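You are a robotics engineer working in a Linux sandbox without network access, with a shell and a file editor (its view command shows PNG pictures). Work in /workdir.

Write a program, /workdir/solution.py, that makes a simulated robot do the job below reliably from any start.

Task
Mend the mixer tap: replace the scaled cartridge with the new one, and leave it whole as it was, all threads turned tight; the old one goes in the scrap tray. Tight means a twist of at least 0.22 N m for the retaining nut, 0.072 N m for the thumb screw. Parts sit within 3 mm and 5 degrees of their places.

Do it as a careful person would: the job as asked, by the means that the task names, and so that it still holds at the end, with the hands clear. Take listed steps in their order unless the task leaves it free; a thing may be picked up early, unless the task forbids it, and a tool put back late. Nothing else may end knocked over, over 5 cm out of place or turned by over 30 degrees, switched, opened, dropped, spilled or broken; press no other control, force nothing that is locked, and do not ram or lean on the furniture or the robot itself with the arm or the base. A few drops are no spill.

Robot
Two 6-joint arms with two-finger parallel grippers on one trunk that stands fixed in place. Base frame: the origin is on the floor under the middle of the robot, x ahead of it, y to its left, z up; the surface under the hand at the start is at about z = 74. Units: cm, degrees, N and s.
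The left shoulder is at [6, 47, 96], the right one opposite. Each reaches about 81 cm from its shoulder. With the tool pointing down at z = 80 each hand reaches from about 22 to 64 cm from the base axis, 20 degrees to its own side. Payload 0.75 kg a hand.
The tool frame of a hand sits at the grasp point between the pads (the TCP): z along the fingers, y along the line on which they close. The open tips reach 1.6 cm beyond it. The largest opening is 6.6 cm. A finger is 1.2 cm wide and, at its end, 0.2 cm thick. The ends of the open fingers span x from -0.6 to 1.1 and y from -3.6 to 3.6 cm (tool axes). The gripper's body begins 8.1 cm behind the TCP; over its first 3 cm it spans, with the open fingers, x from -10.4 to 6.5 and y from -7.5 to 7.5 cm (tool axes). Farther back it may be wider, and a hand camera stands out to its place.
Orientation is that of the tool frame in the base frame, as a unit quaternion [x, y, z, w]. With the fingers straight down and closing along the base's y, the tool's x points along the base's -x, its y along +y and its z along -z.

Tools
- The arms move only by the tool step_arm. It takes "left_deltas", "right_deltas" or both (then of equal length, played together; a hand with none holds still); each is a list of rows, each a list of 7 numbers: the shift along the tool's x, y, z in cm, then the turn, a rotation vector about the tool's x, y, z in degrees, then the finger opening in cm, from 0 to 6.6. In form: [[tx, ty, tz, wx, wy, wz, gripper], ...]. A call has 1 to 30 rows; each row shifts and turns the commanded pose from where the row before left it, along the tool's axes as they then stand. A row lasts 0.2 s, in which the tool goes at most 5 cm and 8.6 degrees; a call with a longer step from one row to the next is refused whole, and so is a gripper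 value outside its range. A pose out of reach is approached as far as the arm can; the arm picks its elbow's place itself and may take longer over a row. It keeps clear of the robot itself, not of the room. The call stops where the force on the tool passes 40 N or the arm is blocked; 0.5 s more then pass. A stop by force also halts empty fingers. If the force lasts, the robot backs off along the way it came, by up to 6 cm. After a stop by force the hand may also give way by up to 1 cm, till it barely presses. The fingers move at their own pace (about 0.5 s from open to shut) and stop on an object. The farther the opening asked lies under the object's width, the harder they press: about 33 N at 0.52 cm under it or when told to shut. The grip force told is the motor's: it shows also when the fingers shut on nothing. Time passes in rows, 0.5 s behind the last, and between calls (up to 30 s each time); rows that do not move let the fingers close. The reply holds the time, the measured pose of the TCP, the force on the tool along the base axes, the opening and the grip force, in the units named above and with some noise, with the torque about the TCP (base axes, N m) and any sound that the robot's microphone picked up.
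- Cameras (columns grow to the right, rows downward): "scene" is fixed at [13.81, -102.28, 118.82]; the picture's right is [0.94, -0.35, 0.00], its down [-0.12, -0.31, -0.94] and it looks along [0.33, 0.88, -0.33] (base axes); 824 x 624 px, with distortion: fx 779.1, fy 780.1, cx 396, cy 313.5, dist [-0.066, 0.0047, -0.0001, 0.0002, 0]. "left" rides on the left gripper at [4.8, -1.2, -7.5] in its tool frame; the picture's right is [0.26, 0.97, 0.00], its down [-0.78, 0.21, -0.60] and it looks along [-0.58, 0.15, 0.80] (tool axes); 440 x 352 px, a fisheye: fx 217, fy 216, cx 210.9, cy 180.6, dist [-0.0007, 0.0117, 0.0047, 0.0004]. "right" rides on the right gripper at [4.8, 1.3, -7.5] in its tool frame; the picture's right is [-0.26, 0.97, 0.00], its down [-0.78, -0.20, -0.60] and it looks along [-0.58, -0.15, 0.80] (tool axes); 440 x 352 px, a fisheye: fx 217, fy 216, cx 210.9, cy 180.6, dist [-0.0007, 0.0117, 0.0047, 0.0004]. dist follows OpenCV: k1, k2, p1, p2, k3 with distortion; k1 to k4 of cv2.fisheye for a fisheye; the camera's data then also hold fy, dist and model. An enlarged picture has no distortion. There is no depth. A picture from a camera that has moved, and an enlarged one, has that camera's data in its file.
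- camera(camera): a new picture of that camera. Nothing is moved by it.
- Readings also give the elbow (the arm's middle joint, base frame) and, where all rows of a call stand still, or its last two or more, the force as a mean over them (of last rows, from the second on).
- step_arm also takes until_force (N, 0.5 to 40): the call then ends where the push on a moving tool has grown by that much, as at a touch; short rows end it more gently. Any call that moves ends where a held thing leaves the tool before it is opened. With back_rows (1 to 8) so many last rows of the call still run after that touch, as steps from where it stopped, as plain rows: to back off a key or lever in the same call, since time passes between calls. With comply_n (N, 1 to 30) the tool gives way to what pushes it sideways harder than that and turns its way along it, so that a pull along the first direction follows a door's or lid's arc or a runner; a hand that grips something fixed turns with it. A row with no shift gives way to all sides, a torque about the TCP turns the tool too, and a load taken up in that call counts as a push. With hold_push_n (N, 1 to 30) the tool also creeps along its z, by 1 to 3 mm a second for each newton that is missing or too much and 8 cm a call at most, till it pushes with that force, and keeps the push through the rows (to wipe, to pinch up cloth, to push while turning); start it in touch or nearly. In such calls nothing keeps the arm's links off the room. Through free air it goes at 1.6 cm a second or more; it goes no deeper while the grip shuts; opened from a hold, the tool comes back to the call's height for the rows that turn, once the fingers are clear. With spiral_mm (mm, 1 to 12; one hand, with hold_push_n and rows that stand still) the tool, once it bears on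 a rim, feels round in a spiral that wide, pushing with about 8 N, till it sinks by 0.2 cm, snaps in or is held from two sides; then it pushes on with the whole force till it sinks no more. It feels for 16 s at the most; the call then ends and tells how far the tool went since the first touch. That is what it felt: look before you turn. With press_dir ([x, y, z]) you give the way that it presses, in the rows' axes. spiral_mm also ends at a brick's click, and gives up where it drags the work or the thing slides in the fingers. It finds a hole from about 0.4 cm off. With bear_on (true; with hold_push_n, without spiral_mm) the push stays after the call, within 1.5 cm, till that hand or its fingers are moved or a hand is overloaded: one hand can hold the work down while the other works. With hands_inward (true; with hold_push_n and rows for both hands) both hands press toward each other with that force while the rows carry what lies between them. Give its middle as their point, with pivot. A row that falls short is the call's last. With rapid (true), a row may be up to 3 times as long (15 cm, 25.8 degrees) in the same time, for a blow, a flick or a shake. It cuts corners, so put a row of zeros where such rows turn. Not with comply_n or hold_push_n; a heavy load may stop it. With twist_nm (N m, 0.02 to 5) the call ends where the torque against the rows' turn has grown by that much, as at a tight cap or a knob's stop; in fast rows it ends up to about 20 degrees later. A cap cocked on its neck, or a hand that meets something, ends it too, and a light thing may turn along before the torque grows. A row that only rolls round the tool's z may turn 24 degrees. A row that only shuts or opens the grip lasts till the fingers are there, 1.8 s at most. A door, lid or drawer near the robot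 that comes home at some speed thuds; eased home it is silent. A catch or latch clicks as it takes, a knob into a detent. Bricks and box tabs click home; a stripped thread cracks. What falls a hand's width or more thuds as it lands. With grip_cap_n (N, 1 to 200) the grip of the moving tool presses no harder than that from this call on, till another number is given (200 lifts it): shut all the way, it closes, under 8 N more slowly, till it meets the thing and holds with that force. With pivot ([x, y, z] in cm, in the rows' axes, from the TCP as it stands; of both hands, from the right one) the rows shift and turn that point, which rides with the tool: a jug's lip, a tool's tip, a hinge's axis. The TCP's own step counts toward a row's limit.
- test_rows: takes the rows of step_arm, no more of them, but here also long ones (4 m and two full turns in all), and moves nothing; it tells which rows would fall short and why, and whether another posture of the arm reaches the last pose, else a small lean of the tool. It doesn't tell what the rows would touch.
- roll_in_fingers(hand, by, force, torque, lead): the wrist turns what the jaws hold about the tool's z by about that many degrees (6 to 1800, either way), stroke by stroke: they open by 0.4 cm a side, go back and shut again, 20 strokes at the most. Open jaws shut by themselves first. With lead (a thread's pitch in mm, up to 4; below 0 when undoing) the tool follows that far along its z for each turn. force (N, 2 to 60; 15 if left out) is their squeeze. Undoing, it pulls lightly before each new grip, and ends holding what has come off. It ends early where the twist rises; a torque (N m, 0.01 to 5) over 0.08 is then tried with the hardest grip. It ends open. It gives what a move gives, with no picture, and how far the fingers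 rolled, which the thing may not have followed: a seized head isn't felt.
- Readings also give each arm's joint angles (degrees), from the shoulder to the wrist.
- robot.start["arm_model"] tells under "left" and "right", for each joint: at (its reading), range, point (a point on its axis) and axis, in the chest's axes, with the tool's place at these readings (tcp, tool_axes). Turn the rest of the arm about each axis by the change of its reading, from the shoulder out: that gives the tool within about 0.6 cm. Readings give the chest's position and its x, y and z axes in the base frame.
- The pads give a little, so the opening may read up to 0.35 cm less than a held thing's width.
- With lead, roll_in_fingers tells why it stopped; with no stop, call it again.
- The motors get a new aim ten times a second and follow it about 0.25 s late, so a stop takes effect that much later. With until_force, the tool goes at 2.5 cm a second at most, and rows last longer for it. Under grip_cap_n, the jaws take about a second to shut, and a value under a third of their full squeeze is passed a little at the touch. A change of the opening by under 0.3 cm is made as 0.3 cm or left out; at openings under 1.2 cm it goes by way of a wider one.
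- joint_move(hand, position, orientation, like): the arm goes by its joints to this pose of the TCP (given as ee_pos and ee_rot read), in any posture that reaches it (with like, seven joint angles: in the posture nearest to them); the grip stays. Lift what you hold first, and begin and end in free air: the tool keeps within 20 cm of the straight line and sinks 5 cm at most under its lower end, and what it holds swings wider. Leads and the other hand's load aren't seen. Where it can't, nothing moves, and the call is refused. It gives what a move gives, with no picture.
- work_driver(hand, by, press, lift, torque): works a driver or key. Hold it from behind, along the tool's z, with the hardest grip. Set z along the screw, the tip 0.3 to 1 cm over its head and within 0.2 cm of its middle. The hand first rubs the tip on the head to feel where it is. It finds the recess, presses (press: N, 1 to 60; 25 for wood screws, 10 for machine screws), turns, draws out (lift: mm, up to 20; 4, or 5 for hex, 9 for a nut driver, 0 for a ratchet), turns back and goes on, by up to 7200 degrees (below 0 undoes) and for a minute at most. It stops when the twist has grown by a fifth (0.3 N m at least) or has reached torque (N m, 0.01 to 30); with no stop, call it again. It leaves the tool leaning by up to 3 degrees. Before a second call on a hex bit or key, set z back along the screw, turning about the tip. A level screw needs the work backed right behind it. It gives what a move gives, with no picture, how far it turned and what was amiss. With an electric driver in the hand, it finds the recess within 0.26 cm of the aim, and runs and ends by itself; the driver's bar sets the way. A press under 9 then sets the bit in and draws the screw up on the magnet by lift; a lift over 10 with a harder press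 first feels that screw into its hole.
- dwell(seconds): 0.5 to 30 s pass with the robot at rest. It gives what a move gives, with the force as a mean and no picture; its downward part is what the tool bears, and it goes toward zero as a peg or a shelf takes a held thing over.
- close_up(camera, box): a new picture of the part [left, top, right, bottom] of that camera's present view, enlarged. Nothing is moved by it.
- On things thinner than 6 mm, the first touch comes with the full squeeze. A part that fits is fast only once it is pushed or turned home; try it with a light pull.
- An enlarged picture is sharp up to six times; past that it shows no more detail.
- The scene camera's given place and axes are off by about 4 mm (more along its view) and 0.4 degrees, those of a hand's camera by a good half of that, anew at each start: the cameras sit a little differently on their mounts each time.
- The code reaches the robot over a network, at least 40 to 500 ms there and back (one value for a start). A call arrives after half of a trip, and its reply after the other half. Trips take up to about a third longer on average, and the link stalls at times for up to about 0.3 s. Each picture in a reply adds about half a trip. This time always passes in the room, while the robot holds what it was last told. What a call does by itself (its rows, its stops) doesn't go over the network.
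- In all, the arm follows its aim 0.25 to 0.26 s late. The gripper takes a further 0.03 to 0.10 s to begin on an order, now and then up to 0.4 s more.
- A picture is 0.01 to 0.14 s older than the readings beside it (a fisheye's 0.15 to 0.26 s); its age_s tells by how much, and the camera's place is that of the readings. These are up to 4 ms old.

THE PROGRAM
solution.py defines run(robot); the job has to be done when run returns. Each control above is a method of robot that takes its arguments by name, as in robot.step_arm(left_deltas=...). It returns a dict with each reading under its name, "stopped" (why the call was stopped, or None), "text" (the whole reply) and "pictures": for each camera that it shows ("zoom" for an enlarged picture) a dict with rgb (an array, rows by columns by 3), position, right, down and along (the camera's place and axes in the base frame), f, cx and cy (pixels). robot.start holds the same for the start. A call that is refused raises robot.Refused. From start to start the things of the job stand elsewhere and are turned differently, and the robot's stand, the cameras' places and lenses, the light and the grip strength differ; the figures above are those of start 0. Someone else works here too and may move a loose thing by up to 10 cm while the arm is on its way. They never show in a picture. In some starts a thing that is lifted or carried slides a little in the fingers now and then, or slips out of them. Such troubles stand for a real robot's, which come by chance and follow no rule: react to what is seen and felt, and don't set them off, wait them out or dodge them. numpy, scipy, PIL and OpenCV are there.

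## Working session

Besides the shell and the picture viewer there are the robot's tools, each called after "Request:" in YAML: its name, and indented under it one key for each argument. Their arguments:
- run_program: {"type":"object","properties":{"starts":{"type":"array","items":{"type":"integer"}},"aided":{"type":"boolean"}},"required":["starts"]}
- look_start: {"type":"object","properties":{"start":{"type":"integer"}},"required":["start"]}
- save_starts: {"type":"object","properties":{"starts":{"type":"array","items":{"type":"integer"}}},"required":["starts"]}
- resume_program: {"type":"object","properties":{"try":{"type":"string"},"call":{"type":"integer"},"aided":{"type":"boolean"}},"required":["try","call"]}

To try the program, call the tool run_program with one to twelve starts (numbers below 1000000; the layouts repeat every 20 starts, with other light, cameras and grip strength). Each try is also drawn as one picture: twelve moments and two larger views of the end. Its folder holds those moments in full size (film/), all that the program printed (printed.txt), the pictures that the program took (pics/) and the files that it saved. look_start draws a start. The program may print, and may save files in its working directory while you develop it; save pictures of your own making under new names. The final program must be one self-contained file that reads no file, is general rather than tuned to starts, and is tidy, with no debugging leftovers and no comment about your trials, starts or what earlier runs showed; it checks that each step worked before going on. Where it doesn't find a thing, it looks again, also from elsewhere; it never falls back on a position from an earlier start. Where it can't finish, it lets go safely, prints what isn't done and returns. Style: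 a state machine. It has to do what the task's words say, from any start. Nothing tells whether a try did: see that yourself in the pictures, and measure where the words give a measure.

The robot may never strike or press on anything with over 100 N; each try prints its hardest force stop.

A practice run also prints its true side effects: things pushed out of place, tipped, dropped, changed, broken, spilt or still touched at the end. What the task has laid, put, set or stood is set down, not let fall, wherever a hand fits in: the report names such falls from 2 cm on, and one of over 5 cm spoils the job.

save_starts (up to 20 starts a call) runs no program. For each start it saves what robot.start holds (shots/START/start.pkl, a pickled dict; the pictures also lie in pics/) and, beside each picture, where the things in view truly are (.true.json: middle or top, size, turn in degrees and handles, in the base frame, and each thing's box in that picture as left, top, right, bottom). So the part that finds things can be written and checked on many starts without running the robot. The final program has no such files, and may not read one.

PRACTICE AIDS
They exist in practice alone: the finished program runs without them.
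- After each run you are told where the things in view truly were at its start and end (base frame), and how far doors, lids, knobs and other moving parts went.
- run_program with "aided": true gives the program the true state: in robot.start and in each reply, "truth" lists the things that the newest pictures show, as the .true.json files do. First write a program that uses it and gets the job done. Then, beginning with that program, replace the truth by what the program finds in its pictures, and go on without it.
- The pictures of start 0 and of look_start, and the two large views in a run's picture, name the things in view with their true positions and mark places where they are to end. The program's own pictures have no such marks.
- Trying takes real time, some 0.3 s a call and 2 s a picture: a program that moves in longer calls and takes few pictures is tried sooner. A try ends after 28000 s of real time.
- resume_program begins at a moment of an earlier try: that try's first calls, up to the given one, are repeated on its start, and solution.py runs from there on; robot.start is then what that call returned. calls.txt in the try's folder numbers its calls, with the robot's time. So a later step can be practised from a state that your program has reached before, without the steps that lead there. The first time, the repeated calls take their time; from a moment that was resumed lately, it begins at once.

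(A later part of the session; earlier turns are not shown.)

```bash
cd /workdir/dev; cat src/30_shapes.py src/40_vision.py
```

```text
# ---------------------------------------------------------------- shapes

ANY = (0.0, 0.0, 0.0)
COOL = (-1.0, 0.0, 1.0)
RED = (1.0, -1.0, 0.0)
BRASS = (0.5, 0.5, -1.0)
BROWN = (1.5, -2.3, 0.5)
DARK = (-0.33, -0.33, -0.33)


def prism(outline, bottom, top):
    return [(x, y, z) for x, y in outline for z in (bottom, top)]


def oblong(half_x, half_y, y=0.0):
    return [(-half_x, y - half_y), (half_x, y - half_y), (half_x, y + half_y), (-half_x, y + half_y)]


def ring(radius, count=24):
    angles = np.arange(count) * 2 * np.pi / count
    return radius * np.c_[np.cos(angles), np.sin(angles)]


def tinted(rows, tint):
    """Edge points, with that tint for those of unknown look."""
    return np.c_[rows[:, :9], np.where(rows[:, 9:].any(axis=1)[:, None], rows[:, 9:], tint)]


class Shape:
    """The edges that a thing shows and the convex solids that it hides others with, in its own frame.

    An edge point is a row of place, direction, outward side and tint: the mix of log colours in which the
    inside is stronger than the outside, or ANY for an edge of unknown look. The thing looks the same after a
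    turn by `period` degrees (0: after any turn), and is told from what it stands on by its marked edges.
    A `rough` shape is so many times less exact than the others.
    """
    rest = np.eye(4)    # where the frame of the upright thing lies in this one

    def __init__(self, period=0, rough=1.0):
        self.period, self.rough = period, rough
        self.rows, self.marked, self.walls, self.solids, self.corners = [], [], [], [], np.zeros((0, 3))

    def solid(self, points):
        self.solids.append(np.unique(ConvexHull(points).equations.round(6), axis=0))
        self.corners = np.vstack([self.corners, points])
        return self

    def mark(self, tint, last=1):
        """Marks the edges that were added last."""
        self.marked += [tinted(rows, tint) for rows in self.rows[-last:]]
        return self

    def marks(self, eye):
        return np.vstack(self.marked)

    def line(self, a, b, outward, tint=ANY, step=0.2):
        self.rows.append(self.segment(a, b, outward, tint, step))
        return self

    @staticmethod
    def segment(a, b, outward, tint, step):
        a, b = np.array(a, float), np.array(b, float)
        count = max(2, int(norm(b - a) / step))
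        along = (np.arange(count)[:, None] + 1) / (count + 1)
        return np.c_[a + (b - a) * along, np.tile(np.r_[(b - a) / norm(b - a), outward, tint], (count, 1))]

    def loop(self, outline, z, tint=ANY, step=0.2, corner=0.0):
        for a, b in zip(np.array(outline), np.roll(outline, -1, axis=0)):
            x, y = along = (b - a) / norm(b - a)
            self.line((*(a + corner * along), z), (*(b - corner * along), z), (y, -x, 0), tint, step)
        return self

    def circle(self, radius, z, tint=ANY, centre=(0, 0), face=0):
        unit = ring(1.0, int(np.clip(radius * 30, 16, 60)))
        zero = np.zeros(len(unit))
        self.rows.append(np.c_[centre + radius * unit, zero + z, -unit[:, 1], unit[:, 0], zero, unit, zero + face,
                               np.tile(tint, (len(unit), 1))])
        return self

    def round(self, bottom, top, radius, top_radius=None, tint=None):
        """A cylinder or cone about the z axis; with a tint, its outline counts as an edge."""
        top_radius = top_radius or radius
        if tint is not None:
            self.walls.append((bottom, top, radius, top_radius, tint))
        return self.solid([(*p, bottom) for p in ring(radius)] + [(*p, top) for p in ring(top_radius)])

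    def edges(self, eye):
        rows = list(self.rows)
        for bottom, top, radius, top_radius, tint in self.walls:
            reach = radius + (top_radius - radius) * (eye[2] - bottom) / (top - bottom)
            if abs(reach) < norm(eye[:2]):
                for side in (-1, 1):
                    angle = np.arctan2(eye[1], eye[0]) + side * np.arccos(reach / norm(eye[:2]))
                    out = np.array([np.cos(angle), np.sin(angle)])
                    rows.append(self.segment((*out * radius, bottom), (*out * top_radius, top), (*out, 0), tint, 0.15))
        return np.vstack(rows)

    def distance(self, points, most=4.0):
        points = points[np.all((points > self.corners.min(axis=0) - most) & (points < self.corners.max(axis=0) + most), axis=1)]
        return min((points @ planes[:, :3].T + planes[:, 3]).max(axis=1).min(initial=most) for planes in self.solids)

    def hides(self, points, eye, margin):
        hidden = np.zeros(len(points), bool)
        for planes in self.solids:
            height = points @ planes[:, :3].T + planes[:, 3] - margin
            rate = (eye - points) @ planes[:, :3].T + 1e-12
            crossing = -height / rate
            enter = np.where(rate < 0, crossing, 0).max(axis=1)
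            hidden |= np.maximum(enter, 0) < np.minimum(np.where(rate > 0, crossing, 1).min(axis=1), 1)
        return hidden


class Tipped(Shape):
    """A shape that has fallen over toward +y by `tilt` degrees, with the point `middle` cm up its axis over the origin."""

    def __init__(self, whole, tilt, middle, tint):
        super().__init__(360 if tilt % 180 else whole.period, 2)
        rest = turn(x=-tilt) @ shift(z=-middle)
        self.whole, self.tint, self.rest = whole, tint, shift(z=-apply(rest, whole.corners)[:, 2].min()) @ rest
        self.corners, self.solids = apply(self.rest, whole.corners), [planes @ invert(self.rest) for planes in whole.solids]

    def marks(self, eye):
        rows = self.edges(eye)
        return tinted(rows[self.on_outline(rows, eye)], self.tint)

    def on_outline(self, rows, eye):
        return ~self.hides(2 * (rows[:, :3] + 0.05 * rows[:, 6:9]) - eye, eye, 0)

    def edges(self, eye):
        """The edges of the whole shape; tinted ones only where they stand against the ground."""
        rows, axes = self.whole.edges(apply(invert(self.rest), eye)), self.rest[:3, :3].T
        rows = np.c_[apply(self.rest, rows[:, :3]), rows[:, 3:6] @ axes, rows[:, 6:9] @ axes, rows[:, 9:]]
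        return rows[self.on_outline(rows, eye) | ~rows[:, 9:].any(axis=1)]


def finger_shape(width):
    shape = Shape()
    for side in (-1, 1):
        def at(x, y, z):
            return x, side * (width / 2 + y), z
        shape.solid([at(x, y, z) for z, xs, ys in ((1.6, (-0.15, 0.87), (0, 0.25)), (-1.5, (-1.25, 1.45), (0.25, 1.55)),
                                                   (-6, (-2.8, 2.3), (0.6, 3.5))) for x in xs for y in ys])
        shape.line(at(0.863, 0.274, 1.4), at(1.447, 1.545, -1.5), (1, side, 0), DARK)
        if width > 3.7:
            shape.line(at(0.05, 0, 1.6), at(0.7, 0, 1.6), (0, -side, 0.3), DARK, 0.1)
            shape.line(at(-0.268, 0.025, 1.3), at(-1.238, 0.293, -1.5), (-0.3, -side, 0), DARK)
    return shape


@cache
def hand_points(width):
    """Points on the fingers as they begin to shut, on the camera, the gripper's body and the wrist."""
    fingers = np.reshape([finger_shape(width - shut).corners for shut in (0, 0.7, 1.3)], (6, 3, 4, 3))
    between = (fingers[:, 1:] + fingers[:, :-1]) / 2
    body = [(x, y, z - 1.5 * (x < -6)) for x in np.linspace(-10.4, 6.5, 7) for y in np.linspace(-7.5, 7.5, 6) for z in (-8.1, -11)]
    camera = prism([(x, y) for x in (3.5, 6.5) for y in (-3, 0, 3)], -8, -6.6)
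    wrist = prism(ring(4.5, 8), -14, -18) + prism(ring(4.5, 8), -21, -24)
    return np.vstack([fingers.reshape(-1, 3), between.reshape(-1, 3), body, camera, wrist])


def tray_shape(half_x, half_y, height, period, tint, mark):
    shape = Shape(period, 10).loop(oblong(half_x, half_y), height - 0.2, tint, 0.5, 1.8).mark(mark, 4)
    for side in (-1, 1):
        shape.solid(prism([(side * x, y) for x in (half_x - 0.4, half_x - 0.1) for y in (-half_y, half_y)], 0, height - 0.2))
        shape.solid(prism([(x, side * y) for y in (half_y - 0.4, half_y - 0.1) for x in (-half_x, half_x)], 0, height - 0.2))
    return shape


def tap_shape(rough):
    shape = Shape(180, rough).loop(oblong(8.0, 7.5), 0.37, COOL, 0.3).mark(COOL, 4).solid(prism(oblong(7.9, 7.4), 0, 0.3))
    shape.solid(prism(oblong(4.7, 3.7), 0.4, 4.2)).round(4, 12.3, 2.52)
    return shape.solid(prism(oblong(1.7, 5.8, -5.8), 6, 10.5)) if rough == 1 else shape


def lever_shape():
    shape = Shape(360).round(0, 2.2, 2.05, 1.97).solid([(x, y, z + rise) for x in (-1.1, 1.1) for z in (1.4, 1.95)
                                                        for y, rise in ((-1.5, 0), (-8.7, 0.75))])
    for side in (-1, 1):
        shape.line((side * 1.15, -2.4, 2), (side * 1.04, -6.5, 2.4), (side, 0, 0))
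    shape.circle(1.96, 2.2).mark(COOL, 3)
    return shape.circle(0.28, 2.27).circle(0.225, 2.15, COOL, (0.5, -3.07)).circle(0.225, 2.15, RED, (-0.5, -3.07))


def cartridge_shape(tint, mark):
    shape = Shape(180).round(0, 3.35, 1.74, tint=tint).circle(1.74, 3.35).circle(1.74, 0.05, tint).mark(mark, 2)
    shape.round(3.35, 4.72, 1.195, tint=ANY).circle(1.195, 3.5).circle(1.195, 4.72).mark(np.negative(mark))
    shape.loop(oblong(0.27, 0.27), 6.55, DARK, 0.1).mark(DARK, 4)
    shape.solid(prism(oblong(0.5, 0.5), 4.7, 6.55)).loop(oblong(0.5, 0.5), 6.6, ANY, 0.1).loop(oblong(0.5, 0.5), 4.72, ANY, 0.1)
    for side in (-1, 1):
        shape.solid(prism([(side * x, y) for x in (1.65, 2.0) for y in (-0.38, 0.38)], 2.7, 3.45))
        shape.line((side * 2.0, -0.38, 3.45), (side * 2.0, 0.38, 3.45), (side, 0, 0), ANY, 0.05).mark(mark)
        shape.line((side * 1.65, -0.38, 3.45), (side * 1.65, 0.38, 3.45), (-side, 0, 0), ANY, 0.08)
        for y in (-0.38, 0.38):
            shape.line((side * 1.7, y, 3.45), (side * 2.0, y, 3.45), (0, np.sign(y), 0), ANY, 0.05)
    return shape


def whole_lever():
    shape = Shape(360).round(0, 2.2, 2.05, tint=ANY).circle(2.08, 0, face=-1).circle(2.0, 2.15, face=1).circle(0.74, 0, face=-1)
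    shape.solid([(x, y, z + rise) for z in (1.5, 1.95) for y, rise, half in ((-1.5, 0, 1.05), (-8.7, 0.85, 0.9))
                 for x in (-half, half)])
    for side in (-1, 1):
        shape.line((side * 1.12, -2.4, 1.66), (side * 0.95, -8.2, 2.48), (side, 0, 0))
    return shape.line((-0.5, -8.74, 2.5), (0.5, -8.74, 2.5), (0, -1, 0), step=0.1)


def whole_cartridge(tint):
    shape = Shape().round(0, 3.35, 1.74, tint=tint).round(3.35, 4.72, 1.195, tint=ANY).round(4.72, 6.6, 0.6)
    return shape.circle(1.74, 0, tint, face=-1).circle(1.74, 3.35, face=1).circle(1.195, 4.72, face=1)


def whole_screw():
    shape = Shape().round(0, 0.82, 0.79, tint=BRASS).round(-0.98, 0, 0.2, tint=BRASS)
    return shape.circle(0.79, 0, BRASS, face=-1).circle(0.79, 0.82, BRASS, face=1).circle(0.2, -0.98, face=-1)


def skirt(mouth, radius, height, tint):
    """The wall of a cap that is open below."""
    shape = Shape().circle(radius, 0, face=-1).circle(mouth, 0.12).circle(radius, height, face=1)
    shape.walls.append((0, height, radius, radius, tint))
    for sector in zip(ring(1.0, 16), np.roll(ring(1.0, 16), 1, axis=0)):
        shape.solid(prism([*np.multiply(sector, mouth + 0.07), *np.multiply(sector, radius)], 0, height))
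    return shape


WHOLE_NUT = skirt(2.03, 2.33, 1.55, BRASS).round(1.3, 1.55, 2.2).circle(1.27, 1.3).circle(1.27, 1.55)
WHOLE_DOME = skirt(2.45, 2.63, 1.65, ANY).round(2.55, 2.65, 2.13).circle(1.32, 2.6).circle(2.13, 2.52, face=1)
WHOLE_COVER = skirt(0.86, 1.18, 1.28, ANY).round(1.05, 1.38, 1.0).circle(0.84, 1.05)

TABLE_Z = 74.0
NEAR_X, FAR_X = 21.0, 58.0    # the free strip of the table
FLOOR = 0.4

SHAPES = {
    "plate": tap_shape(10),
    "tap": tap_shape(1),
    "neck": Shape().round(0, 0.9, 2.0).circle(2.63, 0).circle(2.025, 0.9, BRASS),
    "tray": tray_shape(12.6, 12.6, 1.6, 90, ANY, BROWN),
    "holder": Shape().round(0, 1.3, 1.2, tint=COOL).circle(1.2, 1.3, COOL).circle(1.2, 0, COOL).circle(0.24, 1.2, DARK),
    "scrap": tray_shape(7.5, 6, 3, 180, RED, RED),
    "cover": Shape().round(0, 1.28, 1.195, 1.165, ANY).circle(1.165, 1.28).mark(COOL).circle(1.195, 0),
    "screw": Shape().round(0, 0.77, 0.79, tint=BRASS).circle(0.79, 0.77).mark(BRASS).circle(0.69, 0.9),
    "lever": lever_shape(),
    "dome": (Shape().round(0, 1.65, 2.64).round(1.65, 2.52, 2.64, 2.13)
             .circle(2.64, 1.65).circle(2.13, 2.52).mark(COOL).circle(1.32, 2.7)),
    "nut": Shape().round(0, 1.6, 2.33).circle(2.33, 1.6).mark(BRASS).circle(1.27, 1.6).mark(DARK),
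    "old": cartridge_shape(ANY, BRASS),
    "new": cartridge_shape(COOL, COOL),
    "old on its side": Tipped(whole_cartridge(BRASS), 90, 4.5, ANY),
    "new on its side": Tipped(whole_cartridge(COOL), 90, 4.5, ANY),
    "nut on edge": Tipped(WHOLE_NUT, 90, 0.8, BRASS),
    "nut on its head": Tipped(WHOLE_NUT, 180, 0, BRASS),
    "dome on edge": Tipped(WHOLE_DOME, 90, 0.9, COOL),
    "dome on its head": Tipped(WHOLE_DOME, 180, 0, COOL),
    "cover on edge": Tipped(WHOLE_COVER, 90, 0.75, DARK),
    "cover on its head": Tipped(WHOLE_COVER, 180, 0, COOL),
    "lever on end": Tipped(whole_lever(), 90, 1.1, COOL),
    "lever on its back": Tipped(whole_lever(), 177, 1.1, COOL),
    "screw on its tip": Tipped(whole_screw(), 0, 0.5, BRASS),
    "screw aslant": Tipped(whole_screw(), 58, 0.5, BRASS),
    "screw on its side": Tipped(whole_screw(), 90, 0.5, BRASS),
    "screw on its head": Tipped(whole_screw(), 180, 0.5, BRASS),
}

# ---------------------------------------------------------------- pictures

class View:
    """One picture, and the lens that it was taken through."""

    def __init__(self, picture):
        self.rgb = picture["rgb"]
        self.light = self.rgb.astype(np.float32) + 12
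        self.size = np.array(self.rgb.shape[1::-1])
        self.focus = np.array([picture["f"], picture.get("fy", picture["f"])])
        self.centre = np.array([picture["cx"], picture["cy"]])
        self.fisheye = picture.get("model") == "fisheye"
        self.dist = np.array(picture.get("dist", np.zeros(5)), float)
        axes = np.array([picture["right"], picture["down"], picture["along"]]).T
        self.pose = frame(Rotation.from_matrix(axes).as_matrix(), picture["position"])

    def project(self, points):
        k = self.dist
        if self.fisheye:
            radius = np.linalg.norm(points[..., :2], axis=-1, keepdims=True) + 1e-9
            angle = np.arctan2(radius, points[..., 2:])
            flat = points[..., :2] / radius * angle * np.polyval([*k[::-1], 1], np.minimum(angle, 1.4) ** 2)
        else:
            flat = points[..., :2] / np.maximum(points[..., 2:], 1e-2)
            flat = flat * np.polyval([k[1], k[0], 1], np.minimum(np.sum(flat ** 2, axis=-1, keepdims=True), 1))
        return flat * self.focus + self.centre

    def inside(self, pixels, border=3):
        return np.all((pixels > border) & (pixels < self.size - 1 - border), axis=-1)

    def sample(self, pixels, image):
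        return cv2.remap(image, pixels.astype(np.float32), None, cv2.INTER_LINEAR, borderMode=cv2.BORDER_REPLICATE)

    def slopes(self, blur):
        """The picture, blurred by about so many pixels, and its slopes to the right and downward."""
        smooth = cv2.GaussianBlur(self.light, (0, 0), blur)
        return smooth, *(cv2.Sobel(smooth, -1, x, 1 - x, ksize=1, scale=blur / 2) for x in (1, 0))

    def edginess(self, pixels, normal, tint, blur, close=False):
        """How much each of a row of pixels per edge point looks like that edge.

        Slopes count against the brightness at each pixel, or for a `close` row against its mean, which is exacter.
        """
        level, by_x, by_y = (self.sample(pixels, image) for image in self.slopes(blur))
        level = level.mean(axis=1, keepdims=True) if close else level
        nx, ny = normal.T[:, :, None, None].astype(np.float32)
        across, along = (by_x * nx + by_y * ny) / level, (by_y * nx - by_x * ny) / level
        tinted = -np.einsum("npc,nc->np", across, tint) - np.abs(np.einsum("npc,nc->np", along, tint))
        plain = np.subtract(*(np.sqrt(np.einsum("npc,npc->np", slope, slope)) for slope in (across, along))) / 1.7
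        return np.where(tint.any(axis=1)[:, None], tinted, plain)

    def candidates(self, shape, ground, reach, headings, blockers):
        """The likeliest poses of a shape within `reach` of the origin of the frame `ground`, standing on its xy plane."""
        size = np.linalg.norm(shape.corners[:, :2], axis=1).max()
        step = float(np.clip(size / 12, 0.15, 0.8))
        shades = np.log(self.slopes(1.0)[0])
        for other, pose in blockers:
            shades[self.covered(other, pose, ground @ shift(z=0.6))] = np.nan
        shades[[0, -1]] = shades[:, [0, -1]] = np.nan
        rim = int(size / step) + 3
        ticks = step * np.arange(-int(reach / step) - rim, int(reach / step) + rim + 1)
        grid = np.stack(np.meshgrid(ticks, ticks, 0.0, indexing="ij"), axis=-1)[:, :, 0]

        @cache
        def slopes(level):
            plan = self.sample(self.project(apply(ground @ shift(z=level), grid)), shades)
            return [np.roll(plan, -1, axis) - np.roll(plan, 1, axis) for axis in (0, 1)]

        @cache
        def response(level, facing, *tint):
            """How much each place looks like an edge at that height whose outside is `facing` that way."""
            (by_x, by_y), (cos, sin) = slopes(level), np.float32(turn(z=facing)[:2, 0])
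            across, along = by_x * cos + by_y * sin, by_y * cos - by_x * sin
            plain = np.subtract(*(np.linalg.norm(slope, axis=-1) for slope in (across, along))) / 0.12
            return cv2.patchNaNs(np.tanh(across @ np.float32(tint) / -0.2 if any(tint) else plain), 0)
        spots = grid[rim:-rim, rim:-rim, :2]
        scores = np.zeros((len(headings), *spots.shape[:2]), np.float32)
        for score, angle in zip(scores, headings):
            marks = shape.marks(invert(ground @ turn(z=angle))[:3, 3])
            marks = marks[::max(1, len(marks) // 40)]
            cells = np.round(apply(turn(z=angle), marks[:, :3])[:, :2] / step).astype(int) + rim
            for mark, facing, (i, j) in zip(marks, np.degrees(np.arctan2(marks[:, 7], marks[:, 6])) + angle, cells):
                plan = response(round(mark[2] * 2) / 2, round(facing / 15) % 24 * 15, *mark[9:])
                score += plan[i:i + len(spots), j:j + len(spots)] / len(marks)
        scores[:, np.linalg.norm(spots, axis=-1) > reach] = 0
        poses = []
        for _ in range(8):
            angle, *spot = best = np.unravel_index(scores.argmax(), scores.shape)
            if scores[best] > 0.2:
                poses.append(shift(*spots[tuple(spot)]) @ turn(z=headings[angle]))
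            turned = np.abs(wrap(headings - headings[angle], shape.period or 360))[:, None, None]
            scores[np.linalg.norm(spots - spots[tuple(spot)], axis=-1) + turned * size / 100 < 6 * step] = 0
        return poses

    def covered(self, shape, pose, ground):
        """In which pixels a shape hides the xy plane of `ground`."""
        small = np.stack(np.meshgrid(*(np.arange(0, size, 4.0) for size in self.size)), axis=-1)
        flat = ((small - self.centre) / self.focus).reshape(-1, 2)
        angle = np.linalg.norm(flat, axis=1, keepdims=True) + 1e-9
        rays = np.c_[flat / angle * np.sin(angle), np.cos(angle)] if self.fisheye else np.c_[flat, np.ones(len(flat))]
        points = rays * (ground[:3, 3] @ ground[:3, 2]) / np.minimum(rays @ ground[:3, 2:3], -0.1)
        mask = shape.hides(apply(invert(pose), points), invert(pose)[:3, 3], 0.2).reshape(small.shape[:2])
        return cv2.resize(mask.astype(np.uint8), tuple(self.size), interpolation=cv2.INTER_NEAREST) > 0

    def box_for(self, points):
        """The part of this fisheye's view whose enlargement just holds the points."""
        flat = np.clip(points[:, :2] / np.maximum(points[:, 2:], 1e-2), -1.1, 1.1)
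        middle, half = (flat.max(axis=0) + flat.min(axis=0)) / 2, np.ptp(flat, axis=0).max() / 2
        want = np.r_[middle - half, middle + half]
        aim = want.copy()
        for _ in range(12):
            sides = self.project(np.array([[aim[0], middle[1], 1], [middle[0], aim[1], 1],
                                           [aim[2], middle[1], 1], [middle[0], aim[3], 1]]))
            box = np.clip(sides[range(4), [0, 1, 0, 1]], 0, np.tile(self.size, 2))
            corners = (box[[[0, 1], [2, 1], [2, 3], [0, 3]]] - self.centre) / self.focus
            got = cv2.fisheye.undistortPoints(corners[:, None], np.eye(3), self.dist)[:, 0]
            aim = np.clip(aim + 0.6 * (want - np.r_[got.min(axis=0), got.max(axis=0)]), -1.2, 1.2)
        return [int(value) for value in np.round(box)]


class Fit:
    """Lays a shape's edges onto those in a picture, starting from a pose in the camera's frame and its covariance."""
    CONTRAST = 0.03
    BIAS = np.array([0.015, 0.015, 0.03, 0.3, 0.3, 0.1])

    def __init__(self, view, shape, pose, covariance, blockers):
        self.view, self.shape, self.pose, self.blockers = view, shape, pose, blockers
        ray = np.r_[0.004 * invert(pose)[:3, 3], 0, 0, 0]
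        self.bias = (np.diag(self.BIAS ** 2) + np.outer(ray, ray)) * shape.rough ** 2
        self.prior = covariance + self.bias
        self.twist = np.zeros(6)
        self.share, self.count, self.surprise = 0.0, 0, 0.0
        if self.search():
            for reach in (4.0, 2.5, 2.0):
                self.refine(reach)

    def trace(self):
        """The visible edge points at the present twist: pixel, outward normal, tint and motion per twist."""
        pose = self.pose @ from_twist(self.twist)
        eye = invert(pose)[:3, 3]
        rows = self.shape.edges(eye)
        seen = apply(pose, rows[:, :3])
        shown = ~self.shape.hides(rows[:, :3], eye, -0.03) & (seen[:, 2] > 1) & self.view.inside(self.view.project(seen))
        for shape, other in self.blockers:
            shown &= ~shape.hides(apply(invert(other), seen), invert(other)[:3, 3], 0.06)
        rows = rows[shown]

        def pixels(points, twist=np.zeros(6)):
            return self.view.project(apply(pose @ from_twist(twist), points))
        at = pixels(rows[:, :3])
        along = pixels(rows[:, :3] + 0.01 * rows[:, 3:6]) - at
        normal = along[:, ::-1] * [1, -1] / (np.linalg.norm(along, axis=1, keepdims=True) + 1e-12)
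        normal *= np.sign(np.sum(normal * (pixels(rows[:, :3] + 0.01 * rows[:, 6:9]) - at), axis=1, keepdims=True))
        motion = np.stack([(pixels(rows[:, :3], 0.01 * unit) - at) / 0.01 for unit in np.eye(6)], axis=-1)
        return at, normal, rows[:, 9:], motion

    def search(self):
        """Narrows a cloud of twists down on the best-looking ones, from blurred edges to sharp ones."""
        random = np.random.default_rng(0)
        cloud, stiffness = 2.0 * self.prior, np.linalg.inv(self.prior)
        for _ in range(8):
            at, normal, tint, motion = (part[::1 + len(part) // 120] for part in self.trace())
            if len(at) < 12:
                return False
            across = np.einsum("ni,nij->nj", normal, motion)
            scatter = np.sqrt(np.mean(np.sum(across @ cloud * across, axis=1)))
            if scatter < 1.0:
                break
            steps = random.multivariate_normal(np.zeros(6), cloud, 800)
            look = self.view.edginess(at[:, None] + steps @ motion.transpose(0, 2, 1), normal, tint, max(1.0, scatter / 4))
            twists = self.twist + steps
            score = 100 * np.tanh(look / (2 * self.CONTRAST)).mean(axis=0) - np.sum(twists @ stiffness * twists, axis=1) / 2
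            best = twists[np.argsort(score)[-30:]]
            self.twist, cloud = best.mean(axis=0), 1.5 * np.cov(best.T) + 0.05 * cloud
        return True

    def refine(self, reach):
        at, normal, tint, motion = self.trace()
        if len(at) < 12:
            self.share, self.count = 0.0, 0
            return
        steps = np.arange(-reach - 0.5, reach + 0.6, 0.5)
        look = self.view.edginess(at[:, None] + normal[:, None] * steps[:, None], normal, tint, 1.0, close=True)
        before, here, after = look[:, :-2], look[:, 1:-1], look[:, 2:]
        peaks = np.where((here >= before) & (here >= after), here * (1 - 0.6 * (steps[1:-1] / reach) ** 2), -1)
        pick = np.arange(len(at)), peaks.argmax(axis=1)
        found = (peaks[pick] > 0) & (here[pick] > self.CONTRAST / 2)
        bend = np.minimum(before[pick] - 2 * here[pick] + after[pick], -1e-9)
        across = np.einsum("ni,nij->nj", normal, motion)
        offset = steps[1:-1][pick[1]] + 0.25 * np.clip((before[pick] - after[pick]) / bend, -2, 2) + across @ self.twist
        for _ in range(4):
            miss = offset - across @ self.twist
            weight = found * np.tanh(here[pick] / self.CONTRAST) / (1 + (miss / (reach / 3)) ** 2) * min(1.0, 100 / len(at))
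            information, pull = across.T * weight @ across, across.T @ (weight * offset)
            self.twist = np.linalg.solve(information + np.linalg.inv(self.prior), pull)
        soften = np.linalg.inv(np.eye(6) + information @ self.bias)
        self.information, self.pull = soften @ information, soften @ pull
        self.good = found & (np.abs(miss) < max(1.2, 0.025 * self.view.focus[0] / self.pose[2, 3]))
        self.share, self.count = self.good.mean(), len(at)
        self.surprise = np.sqrt(self.twist @ np.linalg.solve(self.prior, self.twist))

    @property
    def score(self):
        return self.share - self.surprise ** 2 / 200

    def evidence(self, covariance):
        """The log likelihood of this fit, if the pose that it started from was as unsure as `covariance`."""
        mixed = np.eye(6) + self.information @ covariance
        return (self.pull @ covariance @ np.linalg.solve(mixed, self.pull) - np.linalg.slogdet(mixed)[1]) / 2
```

```bash
cd /workdir/dev; cat src/00_head.py src/10_geometry.py src/20_belief.py; cat off.py; cat tail.py; cat build.py; cat mk.sh; cat plan.py
```

```text
"""Mends the mixer tap: strips it, swaps the cartridge, and builds it up again.

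Units are cm, degrees, N and s. A frame is a 4 x 4 matrix; a twist is a small shift and a small turn, six numbers.
"""
import contextlib
import copy
import itertools
from functools import cache, partial
from typing import NamedTuple

import cv2
import numpy as np
from scipy.spatial import ConvexHull
from scipy.spatial.transform import Rotation


# ---------------------------------------------------------------- frames

def frame(rotation=np.eye(3), origin=(0, 0, 0)):
    result = np.eye(4)
    result[:3, :3] = rotation
    result[:3, 3] = origin
    return result


def shift(x=0.0, y=0.0, z=0.0):
    return frame(origin=(x, y, z))


def turn(x=0.0, y=0.0, z=0.0):
    return frame(cv2.Rodrigues(np.radians(np.array([x, y, z], float)))[0])


def invert(pose):
    return frame(pose[:3, :3].T, -pose[:3, :3].T @ pose[:3, 3])


def apply(pose, points):
    return np.asarray(points) @ pose[:3, :3].T + pose[:3, 3]


def from_twist(twist):
    return shift(*twist[:3]) @ turn(*twist[3:])


def to_twist(pose):
    return np.r_[pose[:3, 3], Rotation.from_matrix(pose[:3, :3]).as_rotvec(degrees=True)]


def carry(pose):
    """The matrix that restates a twist of a frame as the twist of another frame fixed in it at `pose`."""
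    x, y, z = np.radians(pose[:3, 3])
    back = pose[:3, :3].T
    return np.block([[back, back @ np.array([[0, z, -y], [-z, 0, x], [y, -x, 0]])], [np.zeros((3, 3)), back]])


def heading(pose):
    return np.degrees(np.arctan2(pose[1, 0], pose[0, 0]))


def wrap(angle, period=360.0):
    return (angle + period / 2) % period - period / 2


def norm(vector):
    return float(np.linalg.norm(vector))


DOWN = turn(y=180)


def hand_at(point, roll):
    return shift(*point) @ turn(z=roll) @ DOWN


def leans(hand):
    return hand[2, 2] > -0.93


class Chain:
    """Kinematics of one arm, from the model that the robot gives of itself."""
    JOINTS = [0, 1, 3, 4, 5, 6]
    SPARE = 1.4    # reach that is left unused: a stretched arm is hard to steer

    def __init__(self, start, side):
        model = start["arm_model"][side]
        chest = np.array(start["chest position"])
        self.home = np.array(model["at"])[self.JOINTS]
        self.limits = np.array(model["range"])[self.JOINTS]
        self.points = np.array(model["point"])[self.JOINTS] + chest
        axes = np.array(model["axis"])[self.JOINTS]
        self.axes = axes / np.linalg.norm(axes, axis=1, keepdims=True)
        self.tool = frame(Rotation.from_matrix(np.array(model["tool_axes"]).T).as_matrix(), model["tcp"] + chest)
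        self.shoulder = self.points[1]
        self.wrist = apply(invert(self.tool), self.points[4])
        self.reach = norm(self.points[2] - self.points[1]) + norm(self.points[4] - self.points[2]) - self.SPARE

    def forward(self, joints):
        """The tool's pose, and its twist per degree of each joint."""
        pose, axes, points = np.eye(4), [], []
        for axis, point, angle in zip(self.axes, self.points, joints - self.home):
            axes.append(pose[:3, :3] @ axis)
            points.append(apply(pose, point))
            step = turn(*(axis * angle))
            step[:3, 3] = point - step[:3, :3] @ point
            pose = pose @ step
        pose = pose @ self.tool
        sweep = np.radians(np.cross(axes, pose[:3, 3] - np.array(points)))
        return pose, np.vstack([(sweep @ pose[:3, :3]).T, (np.array(axes) @ pose[:3, :3]).T])

    def inverse(self, pose, joints):
        joints = np.array(joints, float)
        for _ in range(40):
            at, jacobian = self.forward(joints)
            step = np.linalg.solve(jacobian.T @ jacobian + 1e-6 * np.eye(6), jacobian.T @ to_twist(invert(at) @ pose))
            joints += step / max(1.0, np.abs(step).max() / 15)
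            if np.abs(step).max() < 1e-3:
                break
        return joints


# ---------------------------------------------------------------- what is known of every pose

class Belief:
    """A Kalman filter over a tree of frames: the arms with their errors, the cameras and the things of the job.

    An arm is the branch "base" (its stand), "joints" (the reading, bent by unknown joint offsets), the tool
    itself (a little slack that changes with posture) and "eye" (the camera on its mount).
    """
    SLACK = np.array([0.03, 0.03, 0.03, 0.08, 0.08, 0.08])

    def __init__(self):
        self.covariance = np.zeros((0, 0))
        self.block, self.parent, self.local = {}, {}, {}
        self.chains, self.offsets, self.readings = {}, {}, {}

    def put(self, name, parent, pose, sigma):
        """Enters a frame, forgetting what was known of it."""
        if name not in self.block:
            size = len(self.covariance)
            self.block[name] = slice(size, size + 6)
            self.covariance = np.pad(self.covariance, (0, 6))
        self.covariance[self.block[name]] = 0
        self.covariance[:, self.block[name]] = 0
        self.parent[name], self.local[name] = parent, pose
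        self.loosen(name, sigma)

    def loosen(self, name, doubt):
        """Adds to a frame's uncertainty: six sigmas, or a covariance."""
        self.covariance[self.block[name], self.block[name]] += np.diag(np.square(doubt)) if np.ndim(doubt) == 1 else doubt

    def add_arm(self, side, chain, mount):
        self.chains[side], self.offsets[side + " joints"] = chain, np.zeros(6)
        self.put(side + " base", None, shift(*chain.shoulder), [0.6, 0.6, 0.3, 0.25, 0.25, 0.1])
        self.put(side + " joints", side + " base", None, [0.8, 1.0, 1.2, 2.0, 3.0, 3.0])
        self.put(side, side + " joints", np.eye(4), self.SLACK)
        self.put(side + " eye", side, mount, [0.15, 0.15, 0.2, 0.25, 0.25, 0.25])

    def read(self, side, pose, joints):
        """Takes a new reading of an arm; what was known of its slack fades as the posture changes."""
        if side in self.readings:
            travel = norm((joints - self.readings[side][1]) * [1, 1, 1, 0.5, 0.5, 0.2])
            keep = np.exp(-travel / 25)
            self.local[side] = from_twist(keep * to_twist(self.local[side]))
            self.covariance[self.block[side]] *= keep
            self.covariance[:, self.block[side]] *= keep
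            self.loosen(side, self.SLACK * np.sqrt(1 - keep ** 2))
        self.readings[side] = pose, joints

    def world(self, name):
        """A frame's pose in the base frame, and how its twist depends on the filter's errors."""
        if name is None:
            return np.eye(4), np.zeros((6, len(self.covariance)))
        local, own = self.local[name], np.eye(6)
        if name in self.offsets:
            side = name.split()[0]
            chain, (reading, joints) = self.chains[side], self.readings[side]
            bent, own = chain.forward(joints + self.offsets[name])
            local = shift(*-chain.shoulder) @ bent @ invert(chain.forward(joints)[0]) @ reading
        pose, jacobian = self.world(self.parent[name])
        jacobian = carry(local) @ jacobian
        jacobian[:, self.block[name]] += own
        return pose @ local, jacobian

    def relative(self, name, seen_from):
        (pose, jacobian), (origin, origin_jacobian) = self.world(name), self.world(seen_from)
        pose = invert(origin) @ pose
        return pose, jacobian - carry(pose) @ origin_jacobian

    def pose(self, name, seen_from=None):
        return self.relative(name, seen_from)[0]

    def spread(self, name, seen_from=None):
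        jacobian = self.relative(name, seen_from)[1]
        return jacobian @ self.covariance @ jacobian.T

    def attach(self, name, parent, sigma):
        """Makes a thing ride with another frame from now on, where it is now."""
        pose, jacobian = self.relative(name, parent)
        change = np.eye(len(self.covariance))
        change[self.block[name]] = jacobian
        self.covariance = change @ self.covariance @ change.T
        self.parent[name], self.local[name] = parent, pose
        self.loosen(name, sigma)

    def update(self, name, seen_from, information, pull):
        """Takes in a measurement of a relative pose, given as the cost e'He/2 - g'e of its twist e."""
        jacobian = self.relative(name, seen_from)[1]
        cross = self.covariance @ jacobian.T
        gain = cross @ np.linalg.inv(np.eye(6) + information @ jacobian @ cross)
        self.covariance -= gain @ information @ cross.T
        self.covariance = (self.covariance + self.covariance.T) / 2
        correction = gain @ pull
        for other, block in self.block.items():
            if other in self.offsets:
                self.offsets[other] += correction[block]
            else:
                self.local[other] = self.local[other] @ from_twist(correction[block])

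    def snapshot(self):
        return copy.deepcopy(vars(self))

    def restore(self, snapshot):
        vars(self).update(copy.deepcopy(snapshot))

    def know(self, name, seen_from, pose, sigma):
        """Takes in that a frame stands at `pose`; an infinite sigma leaves that part free."""
        information = np.diag(1 / np.square(sigma))
        self.update(name, seen_from, information, information @ to_twist(invert(self.pose(name, seen_from)) @ pose))

import glob,os
STATE=''
exec(open('/workdir/dev/core.py').read()); exec(open('/workdir/dev/devlib.py').read())
def load(p):
    f=[x for x in glob.glob('/workdir/runs/'+p) if x.endswith('.pkl')]; assert len(f)==1,(p,f)
    return loads(open(f[0],'rb').read())
def grid(ims,cols,out='/tmp/m.jpg',size=None):
    if size: ims=[cv2.resize(i,(size,int(size*i.shape[0]/i.shape[1])),interpolation=cv2.INTER_AREA) for i in ims]
    h=max(i.shape[0] for i in ims); w=max(i.shape[1] for i in ims); rows=-(-len(ims)//cols)
    M=np.zeros((rows*h,cols*w,3),np.uint8)
    for k,i in enumerate(ims): M[k//cols*h:k//cols*h+i.shape[0],k%cols*w:k%cols*w+i.shape[1]]=i
    cv2.imwrite(out,M)
def rect(view,pose,z,half,n=560,c=(0,0),step=.5):
    """top view of plane z of a frame (pose in camera frame)"""
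    u=(np.arange(n)+.5)/n*2*half-half; X,Y=np.meshgrid(u+c[0],-u+c[1]); P=np.stack([X,Y,X*0+z],-1)
    im=np.ascontiguousarray(view.sample(view.project(apply(pose,P)),view.rgb)[:,:,::-1])
    im=(255*(im/255)**.7).astype(np.uint8)
    for g in np.arange(-12,12,step):
        for h in np.arange(-12,12,step):
            a,b=(g-c[0]+half)/2/half*n,(half-h+c[1])/2/half*n
            if 0<a<n and 0<b<n: cv2.circle(im,(int(a),int(b)),2 if g==0 or h==0 else 1,(0,255,0) if g%1==0 and h%1==0 else (255,0,255),-1)
    return im
def adjust(make,p0,items,free,iters=6,show=True,extra=None):
    """items: (view, pose in cam, cov, blockers)"""
    p=dict(p0); poses=[it[1] for it in items]; fits=[]
    for it in range(iters):
        n=len(free); H=np.diag([1/.15**2]*n); g=-H@np.array([p[k]-p0[k] for k in free]); fits=[]
        for v,M,C,bl in items:
            f=Fit(v,make(**p),M,C,bl); fits.append(f)
            if f.share<.3: continue
            pose=M@from_twist(f.twist); eye=invert(pose)[:3,3]; rows=make(**p).edges(eye); at,normal,tint,motion=f.trace()
            allp=v.project(apply(pose,rows[:,:3])); idx=np.array([np.argmin(np.abs(allp-a).sum(1)) for a in at])
            steps=np.arange(-3,3.1,.25); look=v.edginess(at[:,None]+normal[:,None]*steps[:,None],normal,tint,1.0,True)
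            k=look.argmax(1); r=steps[k]; w=np.tanh(np.maximum(look.max(1),0)/.03)*(k>0)*(k<len(steps)-1)/(1+r**2)*min(1,100/len(at))
            J=[]
            for key in free:
                r2=make(**{**p,key:p[key]+1e-4}).edges(eye)
                J.append(((v.project(apply(pose,r2[idx,:3]))-at)*normal).sum(1)/1e-4 if len(r2)==len(rows) else 0*r)
            J=np.array(J).T; A=np.einsum('ni,nij->nj',normal,motion); S=np.linalg.inv(f.prior)
            Haa=A.T*w@A+S; Hap=A.T*w@J; ga=A.T@(w*r)-S@f.twist
            H+=J.T*w@J-Hap.T@np.linalg.solve(Haa,Hap); g+=J.T@(w*r)-Hap.T@np.linalg.solve(Haa,ga)
        d=np.linalg.solve(H,g)
        for k,x in zip(free,d): p[k]+=x*1.3
    print({k:(round(float(p[k]),3),round(float(s),3)) for k,s in zip(free,np.sqrt(np.diag(np.linalg.inv(H))))})
    for f in fits: print('  n',f.count,'share %.2f'%f.share,f.count and 'sur %.1f'%f.surprise,f.twist)
    return p,[overlay(it[0],[f],1) for it,f in zip(items,fits)]
# ---- dev instrumentation
import traceback, functools, gc, resource
L = None; LIMIT = 2600
def say(*a): print(f'[{L.n} {L.t:.0f}s]', *a, *([time.strftime('%X')] if str(a[0]).startswith(('==', 'EXC')) else []), file=L.out, flush=True)
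_fits = []
_Fit0 = Fit.__init__
def _Fit1(s, *a): _Fit0(s, *a); _fits.append(s)
Fit.__init__ = _Fit1
_fit0 = Sight.measure
def _fit1(s, arm, view, name, *a):
    _fits.clear(); r = _fit0(s, arm, view, name, *a)
    f = _fits[-1] if len(_fits) > 1 and _fits[-1].share > _fits[0].share + .03 else _fits[0]
    say('   fit', name, 'OK' if r else 'FAIL', 'n', f.count, 'share', *['%.2f' % g.share for g in _fits], 'sur %.1f' % f.surprise, f.twist)
    if not hasattr(view, 'tag'):
        view.tag = f'{L.n:03d}_{name}'; view.fits = {}
    if name not in view.fits or view.fits[name].share <= f.share: view.fits[name] = f
    cv2.imwrite(view.tag + '.jpg', overlay(view, view.fits.values(), 1), [1, 85])
    _fits.clear()
    return r
Sight.measure = _fit1
_pic0 = Arm.picture
def _pic1(s, *a):
    gc.collect(); v = _pic0(s, *a)
    open(f'{L.n:03d}.pkl', 'wb').write(dumps(dict(view=v, belief=s.belief, width=s.width, side=s.side, things=set(J.cell.sight.things), truth=L.truth)))
    return v
Arm.picture = _pic1
def _view_get(s): return {k: v for k, v in s.__dict__.items() if k not in ('log', 'light', 'fits', 'tag', 'blurred')}
View.__getstate__ = _view_get
NAMES = dict(old='scaled cartridge', new='new cartridge', nut='retaining nut', dome='dome shroud', lever='mixer lever', screw='thumb screw', cover='screw cover')
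def status(a):
    return f'p{a.pose[:3, 3]} F{a.force} Tz {a.torque[2]} q6 {a.joints[5]:.1f} w {a.width} {a.squeeze} {a.stopped or ""} ' + ' '.join(l for l in L.last['text'].split('\n') if 'heard' in l)
def trace(cls, name, after=None, before=False):
    f = getattr(cls, name)
    @functools.wraps(f)
    def g(s, *a, **k):
        short = [x.side if isinstance(x, Arm) else round(x, 2) if isinstance(x, float) else x for x in a if not isinstance(x, (np.ndarray, View, list))]
        if before: say(name, *short)
        r = f(s, *a, **k)
        if after: say(' ', name, *short, '->', *after(s, a, r))
        return r
    setattr(cls, name, g)
for n in ('approach', 'mount', 'set_down', 'unscrew', 'screw_in', 'tighten', 'hunt', 'find_tray', 'find_tap', 'calibrate', 'identify', 'find_seated', 'regard_as'): trace(Cell, n, before=True)
trace(Arm, 'settle', lambda s, a, r: [r, s.miss(a[0], a[1] if len(a) > 1 else 0), 'elbow %.0f' % s.joints[2]])
trace(Arm, 'creep', lambda s, a, r: [r, status(s)])
trace(Cell, 'choose_grip', lambda s, a, r: [np.round(s.grip, 1), 'wt %.0f' % a[0].wrist_turn(s.grip_pose(a[1], s.grip)), 'room %.1f' % s.room(a[0], s.grip_pose(a[1], s.grip), s.opening_for(a[1]), a[1], 'holder')])
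trace(Cell, 'free_place', lambda s, a, r: [r])
trace(Cell, 'identify', lambda s, a, r: [r and (s.found(a[0]), s.pose(s.found(a[0]))[:3, 3], round(heading(s.pose(s.found(a[0])))), round(np.degrees(np.arccos(np.clip((s.pose(s.found(a[0])) @ SHAPES[s.found(a[0])].rest)[2, 2], -1, 1))))), {k: v for k, v in L.truth.get(NAMES[a[0]], {}).items() if k in ('centre', 'yaw', 'tilt')}])
trace(Arm, 'press', lambda s, a, r: [status(s)])
trace(Cell, 'lever_angle', lambda s, a, r: [r, 'truth', L.truth.get('mixer lever', {}).get('yaw'), L.truth.get('mixer body', {}).get('yaw')])
trace(Arm, 'roll', lambda s, a, r: [status(s)])
trace(Cell, 'close_on', lambda s, a, r: [status(a[0])])
trace(Cell, 'lift', lambda s, a, r: [to_twist(s.belief.local[a[1]] @ DOWN)[:3], s.belief.local[a[1]][:3, 2]])
_look0 = Sight.look
def _look1(s, arm, *names, **k):
    r = _look0(s, arm, *names, **k); n = names[0]; t = L.fresh.get(NAMES.get(n.split()[0]))
    if t: P = s.belief.pose(n); say('   truth', n, t['centre'], t['foot_top_z'], 'yaw', t['yaw'], 'tilt', t['tilt'], '| belief', P[:3, 3], 'yaw %.0f tilt %.1f' % (heading(P), np.degrees(np.arccos(min(1, P[2, 2])))))
    return r
Sight.look = _look1
def drive(job, state):
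    try:
        while state:
            say('== STATE', state.__name__, job.cell.stack, resource.getrusage(0).ru_maxrss // 1024, 'MB')
            open(f'state_{L.n:03d}_{state.__name__}.bin', 'wb').write(dumps((L.n, L.truth, job, state.__name__)))
            state = job.attempt(state)
            if L.t > LIMIT: print('dev time limit'); break
    except Exception as e:
        say('EXC', traceback.format_exc()); print('EXC at', L.n, repr(e))
    print('end', L.n, job.cell.stack); say('== END')
_sb = Setback.__init__
def _sb1(s, *a): _sb(s, *a); say('!! SETBACK', *a, '| truth', {k: (t['centre'], t['yaw'], t['tilt']) for k, t in L.truth.items() if 'centre' in t and 'tilt' in t})
Setback.__init__ = _sb1
_send0 = Arm.send
def _send1(s, rows, **k):
    _send0(s, rows, **k)
    if 'heard' in L.last['text'] or s.stopped: say('  **', s.side, status(s))
    elif len(rows) == 3 and rows[0][5] and not np.any(rows[1]): say('  probe', status(s))
Arm.send = _send1
def begin(robot):
    global L, J
    L = Link(robot); L.out = open('log.txt', 'w')
    if STATE:
        L.n, tr, J, name = loads(open(STATE, 'rb').read(), L); L.truth = {**tr, **L.truth}; J.patience = 100; J.cell.__dict__.setdefault('grip', Grip(0)); J.cell.swings = itertools.cycle((70, -70, 0)); return getattr(J, name)
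    J = Job(L); return J.survey
def run(robot):
    state = begin(robot); drive(J, state)
import sys,glob,base64,os,re
# usage: build.py [tail.py [state.pkl]]
src=''.join(open(f).read() for f in sorted(glob.glob('/workdir/dev/src/*.py')))
open('/workdir/dev/core.py','w').write(src)
if len(sys.argv)>1:
    st=os.path.abspath(sys.argv[2]) if len(sys.argv)>2 else ''
    src+='\nSTATE='+repr(st)+'\n'+open('/workdir/dev/devlib.py').read()+'\n'+open(sys.argv[1]).read()
open('/workdir/solution.py','w').write(src.rstrip('\n')+'\n')
compile(src,'solution.py','exec')
#!/bin/bash
cd /workdir/dev; cat tail.py plan.py exp4.py > /tmp/t.py; cd /workdir; python3 dev/build.py /tmp/t.py "$@"
def fit(part, f): return (part, 'fit', 'travel', 1, f)
def off(top, code): return (f"state == 'take_off' and top == {top!r} and not held", code)
def at(state, part, code): return (f"state == {state!r} and held == {part!r}", code)
def fetch(n, code): return (f"state == 'fetch' and len(stack) == {n}", code)
PLANS = {
 82: ([at('put_aside', 'dome', "moved('tray', -5, 7, -15)")], "state == 'fetch'"),
 83: ([at('put_aside', 'cover', "far('cover', 33, 12)")], None),
 93: ([fetch(0, "moved('new', -5, 5, 30)"), fetch(1, "moved('nut', 5, 6, 20)"), fetch(3, "moved('lever', -4, 6, 25)")], None),
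 94: ([fetch(2, "moved('dome', 6, -5, 0)"), fetch(4, "moved('tray', 6, -6, 15)"), fetch(5, "moved('cover', -6, 4, 0)")], None),
 81: ([off('nut', "flip('dome', 'dome on edge')")], "state == 'take_off' and top == 'nut'"),
}
```

```bash
cd /workdir/runs/038_start135; ls | head -50; ls state_*; grep -n "STATE\|SETBACK" log.txt | cut -c1-160 | head -60
```

```text
000_tray.jpg
003.pkl
003_plate.jpg
005.pkl
005_tap.jpg
006.pkl
006_cover.jpg
008.pkl
008_tap.jpg
009.pkl
009_cover.jpg
012.pkl
012_tap.jpg
013.pkl
013_cover.jpg
015.pkl
015_tap.jpg
016.pkl
016_cover.jpg
018.pkl
018_scrap.jpg
021.pkl
021_tray.jpg
022.pkl
022_holder.jpg
024.pkl
024_tap.jpg
025.pkl
025_cover.jpg
035.pkl
035_cover.jpg
037.pkl
037_cover.jpg
038.pkl
038_tray.jpg
040.pkl
040_cover.jpg
050.pkl
050_cover.jpg
052.pkl
052_tap.jpg
053.pkl
053_screw.jpg
061.pkl
061_tap.jpg
069.pkl
069_tap.jpg
077.pkl
077_tap.jpg
086.pkl
state_000_survey.bin
state_003_calibrate.bin
state_016_survey_trays.bin
state_022_resume.bin
state_022_take_off.bin
state_035_put_aside.bin
state_035_resume.bin
state_050_resume.bin
state_050_take_off.bin
state_096_put_aside.bin
state_096_resume.bin
state_122_resume.bin
state_122_take_off.bin
state_140_put_aside.bin
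state_140_resume.bin
state_155_resume.bin
state_155_take_off.bin
state_167_put_aside.bin
state_167_resume.bin
state_182_resume.bin
state_182_take_off.bin
state_225_put_aside.bin
state_225_resume.bin
state_239_resume.bin
state_239_take_off.bin
state_251_hand_over.bin
state_251_resume.bin
state_264_resume.bin
state_264_take_over.bin
state_272_recover.bin
state_285_resume.bin
state_285_retrieve.bin
state_295_resume.bin
state_295_take_over.bin
state_303_recover.bin
state_317_resume.bin
state_317_retrieve.bin
state_327_resume.bin
state_327_take_over.bin
state_335_recover.bin
state_350_resume.bin
state_350_retrieve.bin
state_360_resume.bin
state_360_take_over.bin
state_371_recover.bin
state_384_resume.bin
state_384_retrieve.bin
state_394_resume.bin
state_394_take_over.bin
1:[0 0s] == STATE survey ['old', 'nut', 'dome', 'lever', 'screw', 'cover'] 93 MB 00:12:19
22:[3 9s] == STATE calibrate ['old', 'nut', 'dome', 'lever', 'screw', 'cover'] 113 MB 00:12:34
52:[16 42s] == STATE survey_trays ['old', 'nut', 'dome', 'lever', 'screw', 'cover'] 113 MB 00:13:06
72:[22 55s] == STATE resume ['old', 'nut', 'dome', 'lever', 'screw', 'cover'] 138 MB 00:13:24
73:[22 55s] == STATE take_off ['old', 'nut', 'dome', 'lever', 'screw', 'cover'] 138 MB 00:13:25
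89:[35 77s] == STATE resume ['old', 'nut', 'dome', 'lever', 'screw'] 138 MB 00:13:44
90:[35 77s] == STATE put_aside ['old', 'nut', 'dome', 'lever', 'screw'] 138 MB 00:13:44
102:[50 98s] == STATE resume ['old', 'nut', 'dome', 'lever', 'screw'] 138 MB 00:14:11
103:[50 98s] == STATE take_off ['old', 'nut', 'dome', 'lever', 'screw'] 138 MB 00:14:12
144:[96 172s] == STATE resume ['old', 'nut', 'dome', 'lever'] 138 MB 00:15:32
145:[96 172s] == STATE put_aside ['old', 'nut', 'dome', 'lever'] 138 MB 00:15:32
159:[122 209s] == STATE resume ['old', 'nut', 'dome', 'lever'] 138 MB 00:16:09
160:[122 209s] == STATE take_off ['old', 'nut', 'dome', 'lever'] 138 MB 00:16:09
174:[140 232s] == STATE resume ['old', 'nut', 'dome'] 138 MB 00:16:34
175:[140 232s] == STATE put_aside ['old', 'nut', 'dome'] 138 MB 00:16:34
187:[155 253s] == STATE resume ['old', 'nut', 'dome'] 138 MB 00:17:02
188:[155 253s] == STATE take_off ['old', 'nut', 'dome'] 138 MB 00:17:02
203:[167 271s] == STATE resume ['old', 'nut'] 138 MB 00:17:21
204:[167 271s] == STATE put_aside ['old', 'nut'] 138 MB 00:17:21
216:[182 292s] == STATE resume ['old', 'nut'] 138 MB 00:17:47
217:[182 292s] == STATE take_off ['old', 'nut'] 138 MB 00:17:47
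251:[225 360s] == STATE resume ['old'] 138 MB 00:18:53
252:[225 360s] == STATE put_aside ['old'] 138 MB 00:18:53
264:[239 387s] == STATE resume ['old'] 138 MB 00:19:22
265:[239 387s] == STATE take_off ['old'] 138 MB 00:19:22
280:[251 405s] == STATE resume [] 138 MB 00:19:40
281:[251 405s] == STATE hand_over [] 138 MB 00:19:40
290:[264 429s] == STATE resume [] 138 MB 00:20:04
291:[264 429s] == STATE take_over [] 138 MB 00:20:04
310:[272 450s] !! SETBACK the old does not let the fingers round it | truth {'mixer body': ([32.8, -17.9, 80.7], -102.0, 0), 'new cartridge': ([50.2, -55.1, 77.
311:[272 450s] == STATE recover [] 138 MB 00:20:27
313:[285 465s] == STATE resume [] 138 MB 00:20:39
314:[285 465s] == STATE retrieve [] 138 MB 00:20:39
341:[295 508s] == STATE resume [] 138 MB 00:21:20
342:[295 508s] == STATE take_over [] 138 MB 00:21:20
361:[303 528s] !! SETBACK the old does not let the fingers round it | truth {'mixer body': ([32.8, -17.9, 80.7], -102.0, 0), 'new cartridge': ([50.2, -55.1, 77.
362:[303 528s] == STATE recover [] 138 MB 00:21:40
364:[317 545s] == STATE resume [] 138 MB 00:21:52
365:[317 545s] == STATE retrieve [] 138 MB 00:21:52
392:[327 585s] == STATE resume [] 138 MB 00:22:29
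393:[327 585s] == STATE take_over [] 138 MB 00:22:29
412:[335 604s] !! SETBACK the old does not let the fingers round it | truth {'mixer body': ([32.8, -17.9, 80.7], -102.0, 0), 'new cartridge': ([50.2, -55.1, 77.
413:[335 604s] == STATE recover [] 138 MB 00:22:49
415:[350 622s] == STATE resume [] 138 MB 00:23:04
416:[350 622s] == STATE retrieve [] 138 MB 00:23:04
443:[360 665s] == STATE resume [] 138 MB 00:23:47
444:[360 665s] == STATE take_over [] 138 MB 00:23:47
465:[371 688s] !! SETBACK the old does not let the fingers round it | truth {'mixer body': ([32.8, -17.9, 80.7], -102.0, 0), 'new cartridge': ([50.2, -55.1, 77.
466:[371 688s] == STATE recover [] 138 MB 00:24:12
468:[384 703s] == STATE resume [] 138 MB 00:24:23
469:[384 703s] == STATE retrieve [] 138 MB 00:24:23
496:[394 742s] == STATE resume [] 138 MB 00:25:00
497:[394 742s] == STATE take_over [] 138 MB 00:25:00
516:[402 760s] !! SETBACK the old does not let the fingers round it | truth {'mixer body': ([32.8, -17.9, 80.7], -102.0, 0), 'new cartridge': ([50.2, -55.1, 77.
```

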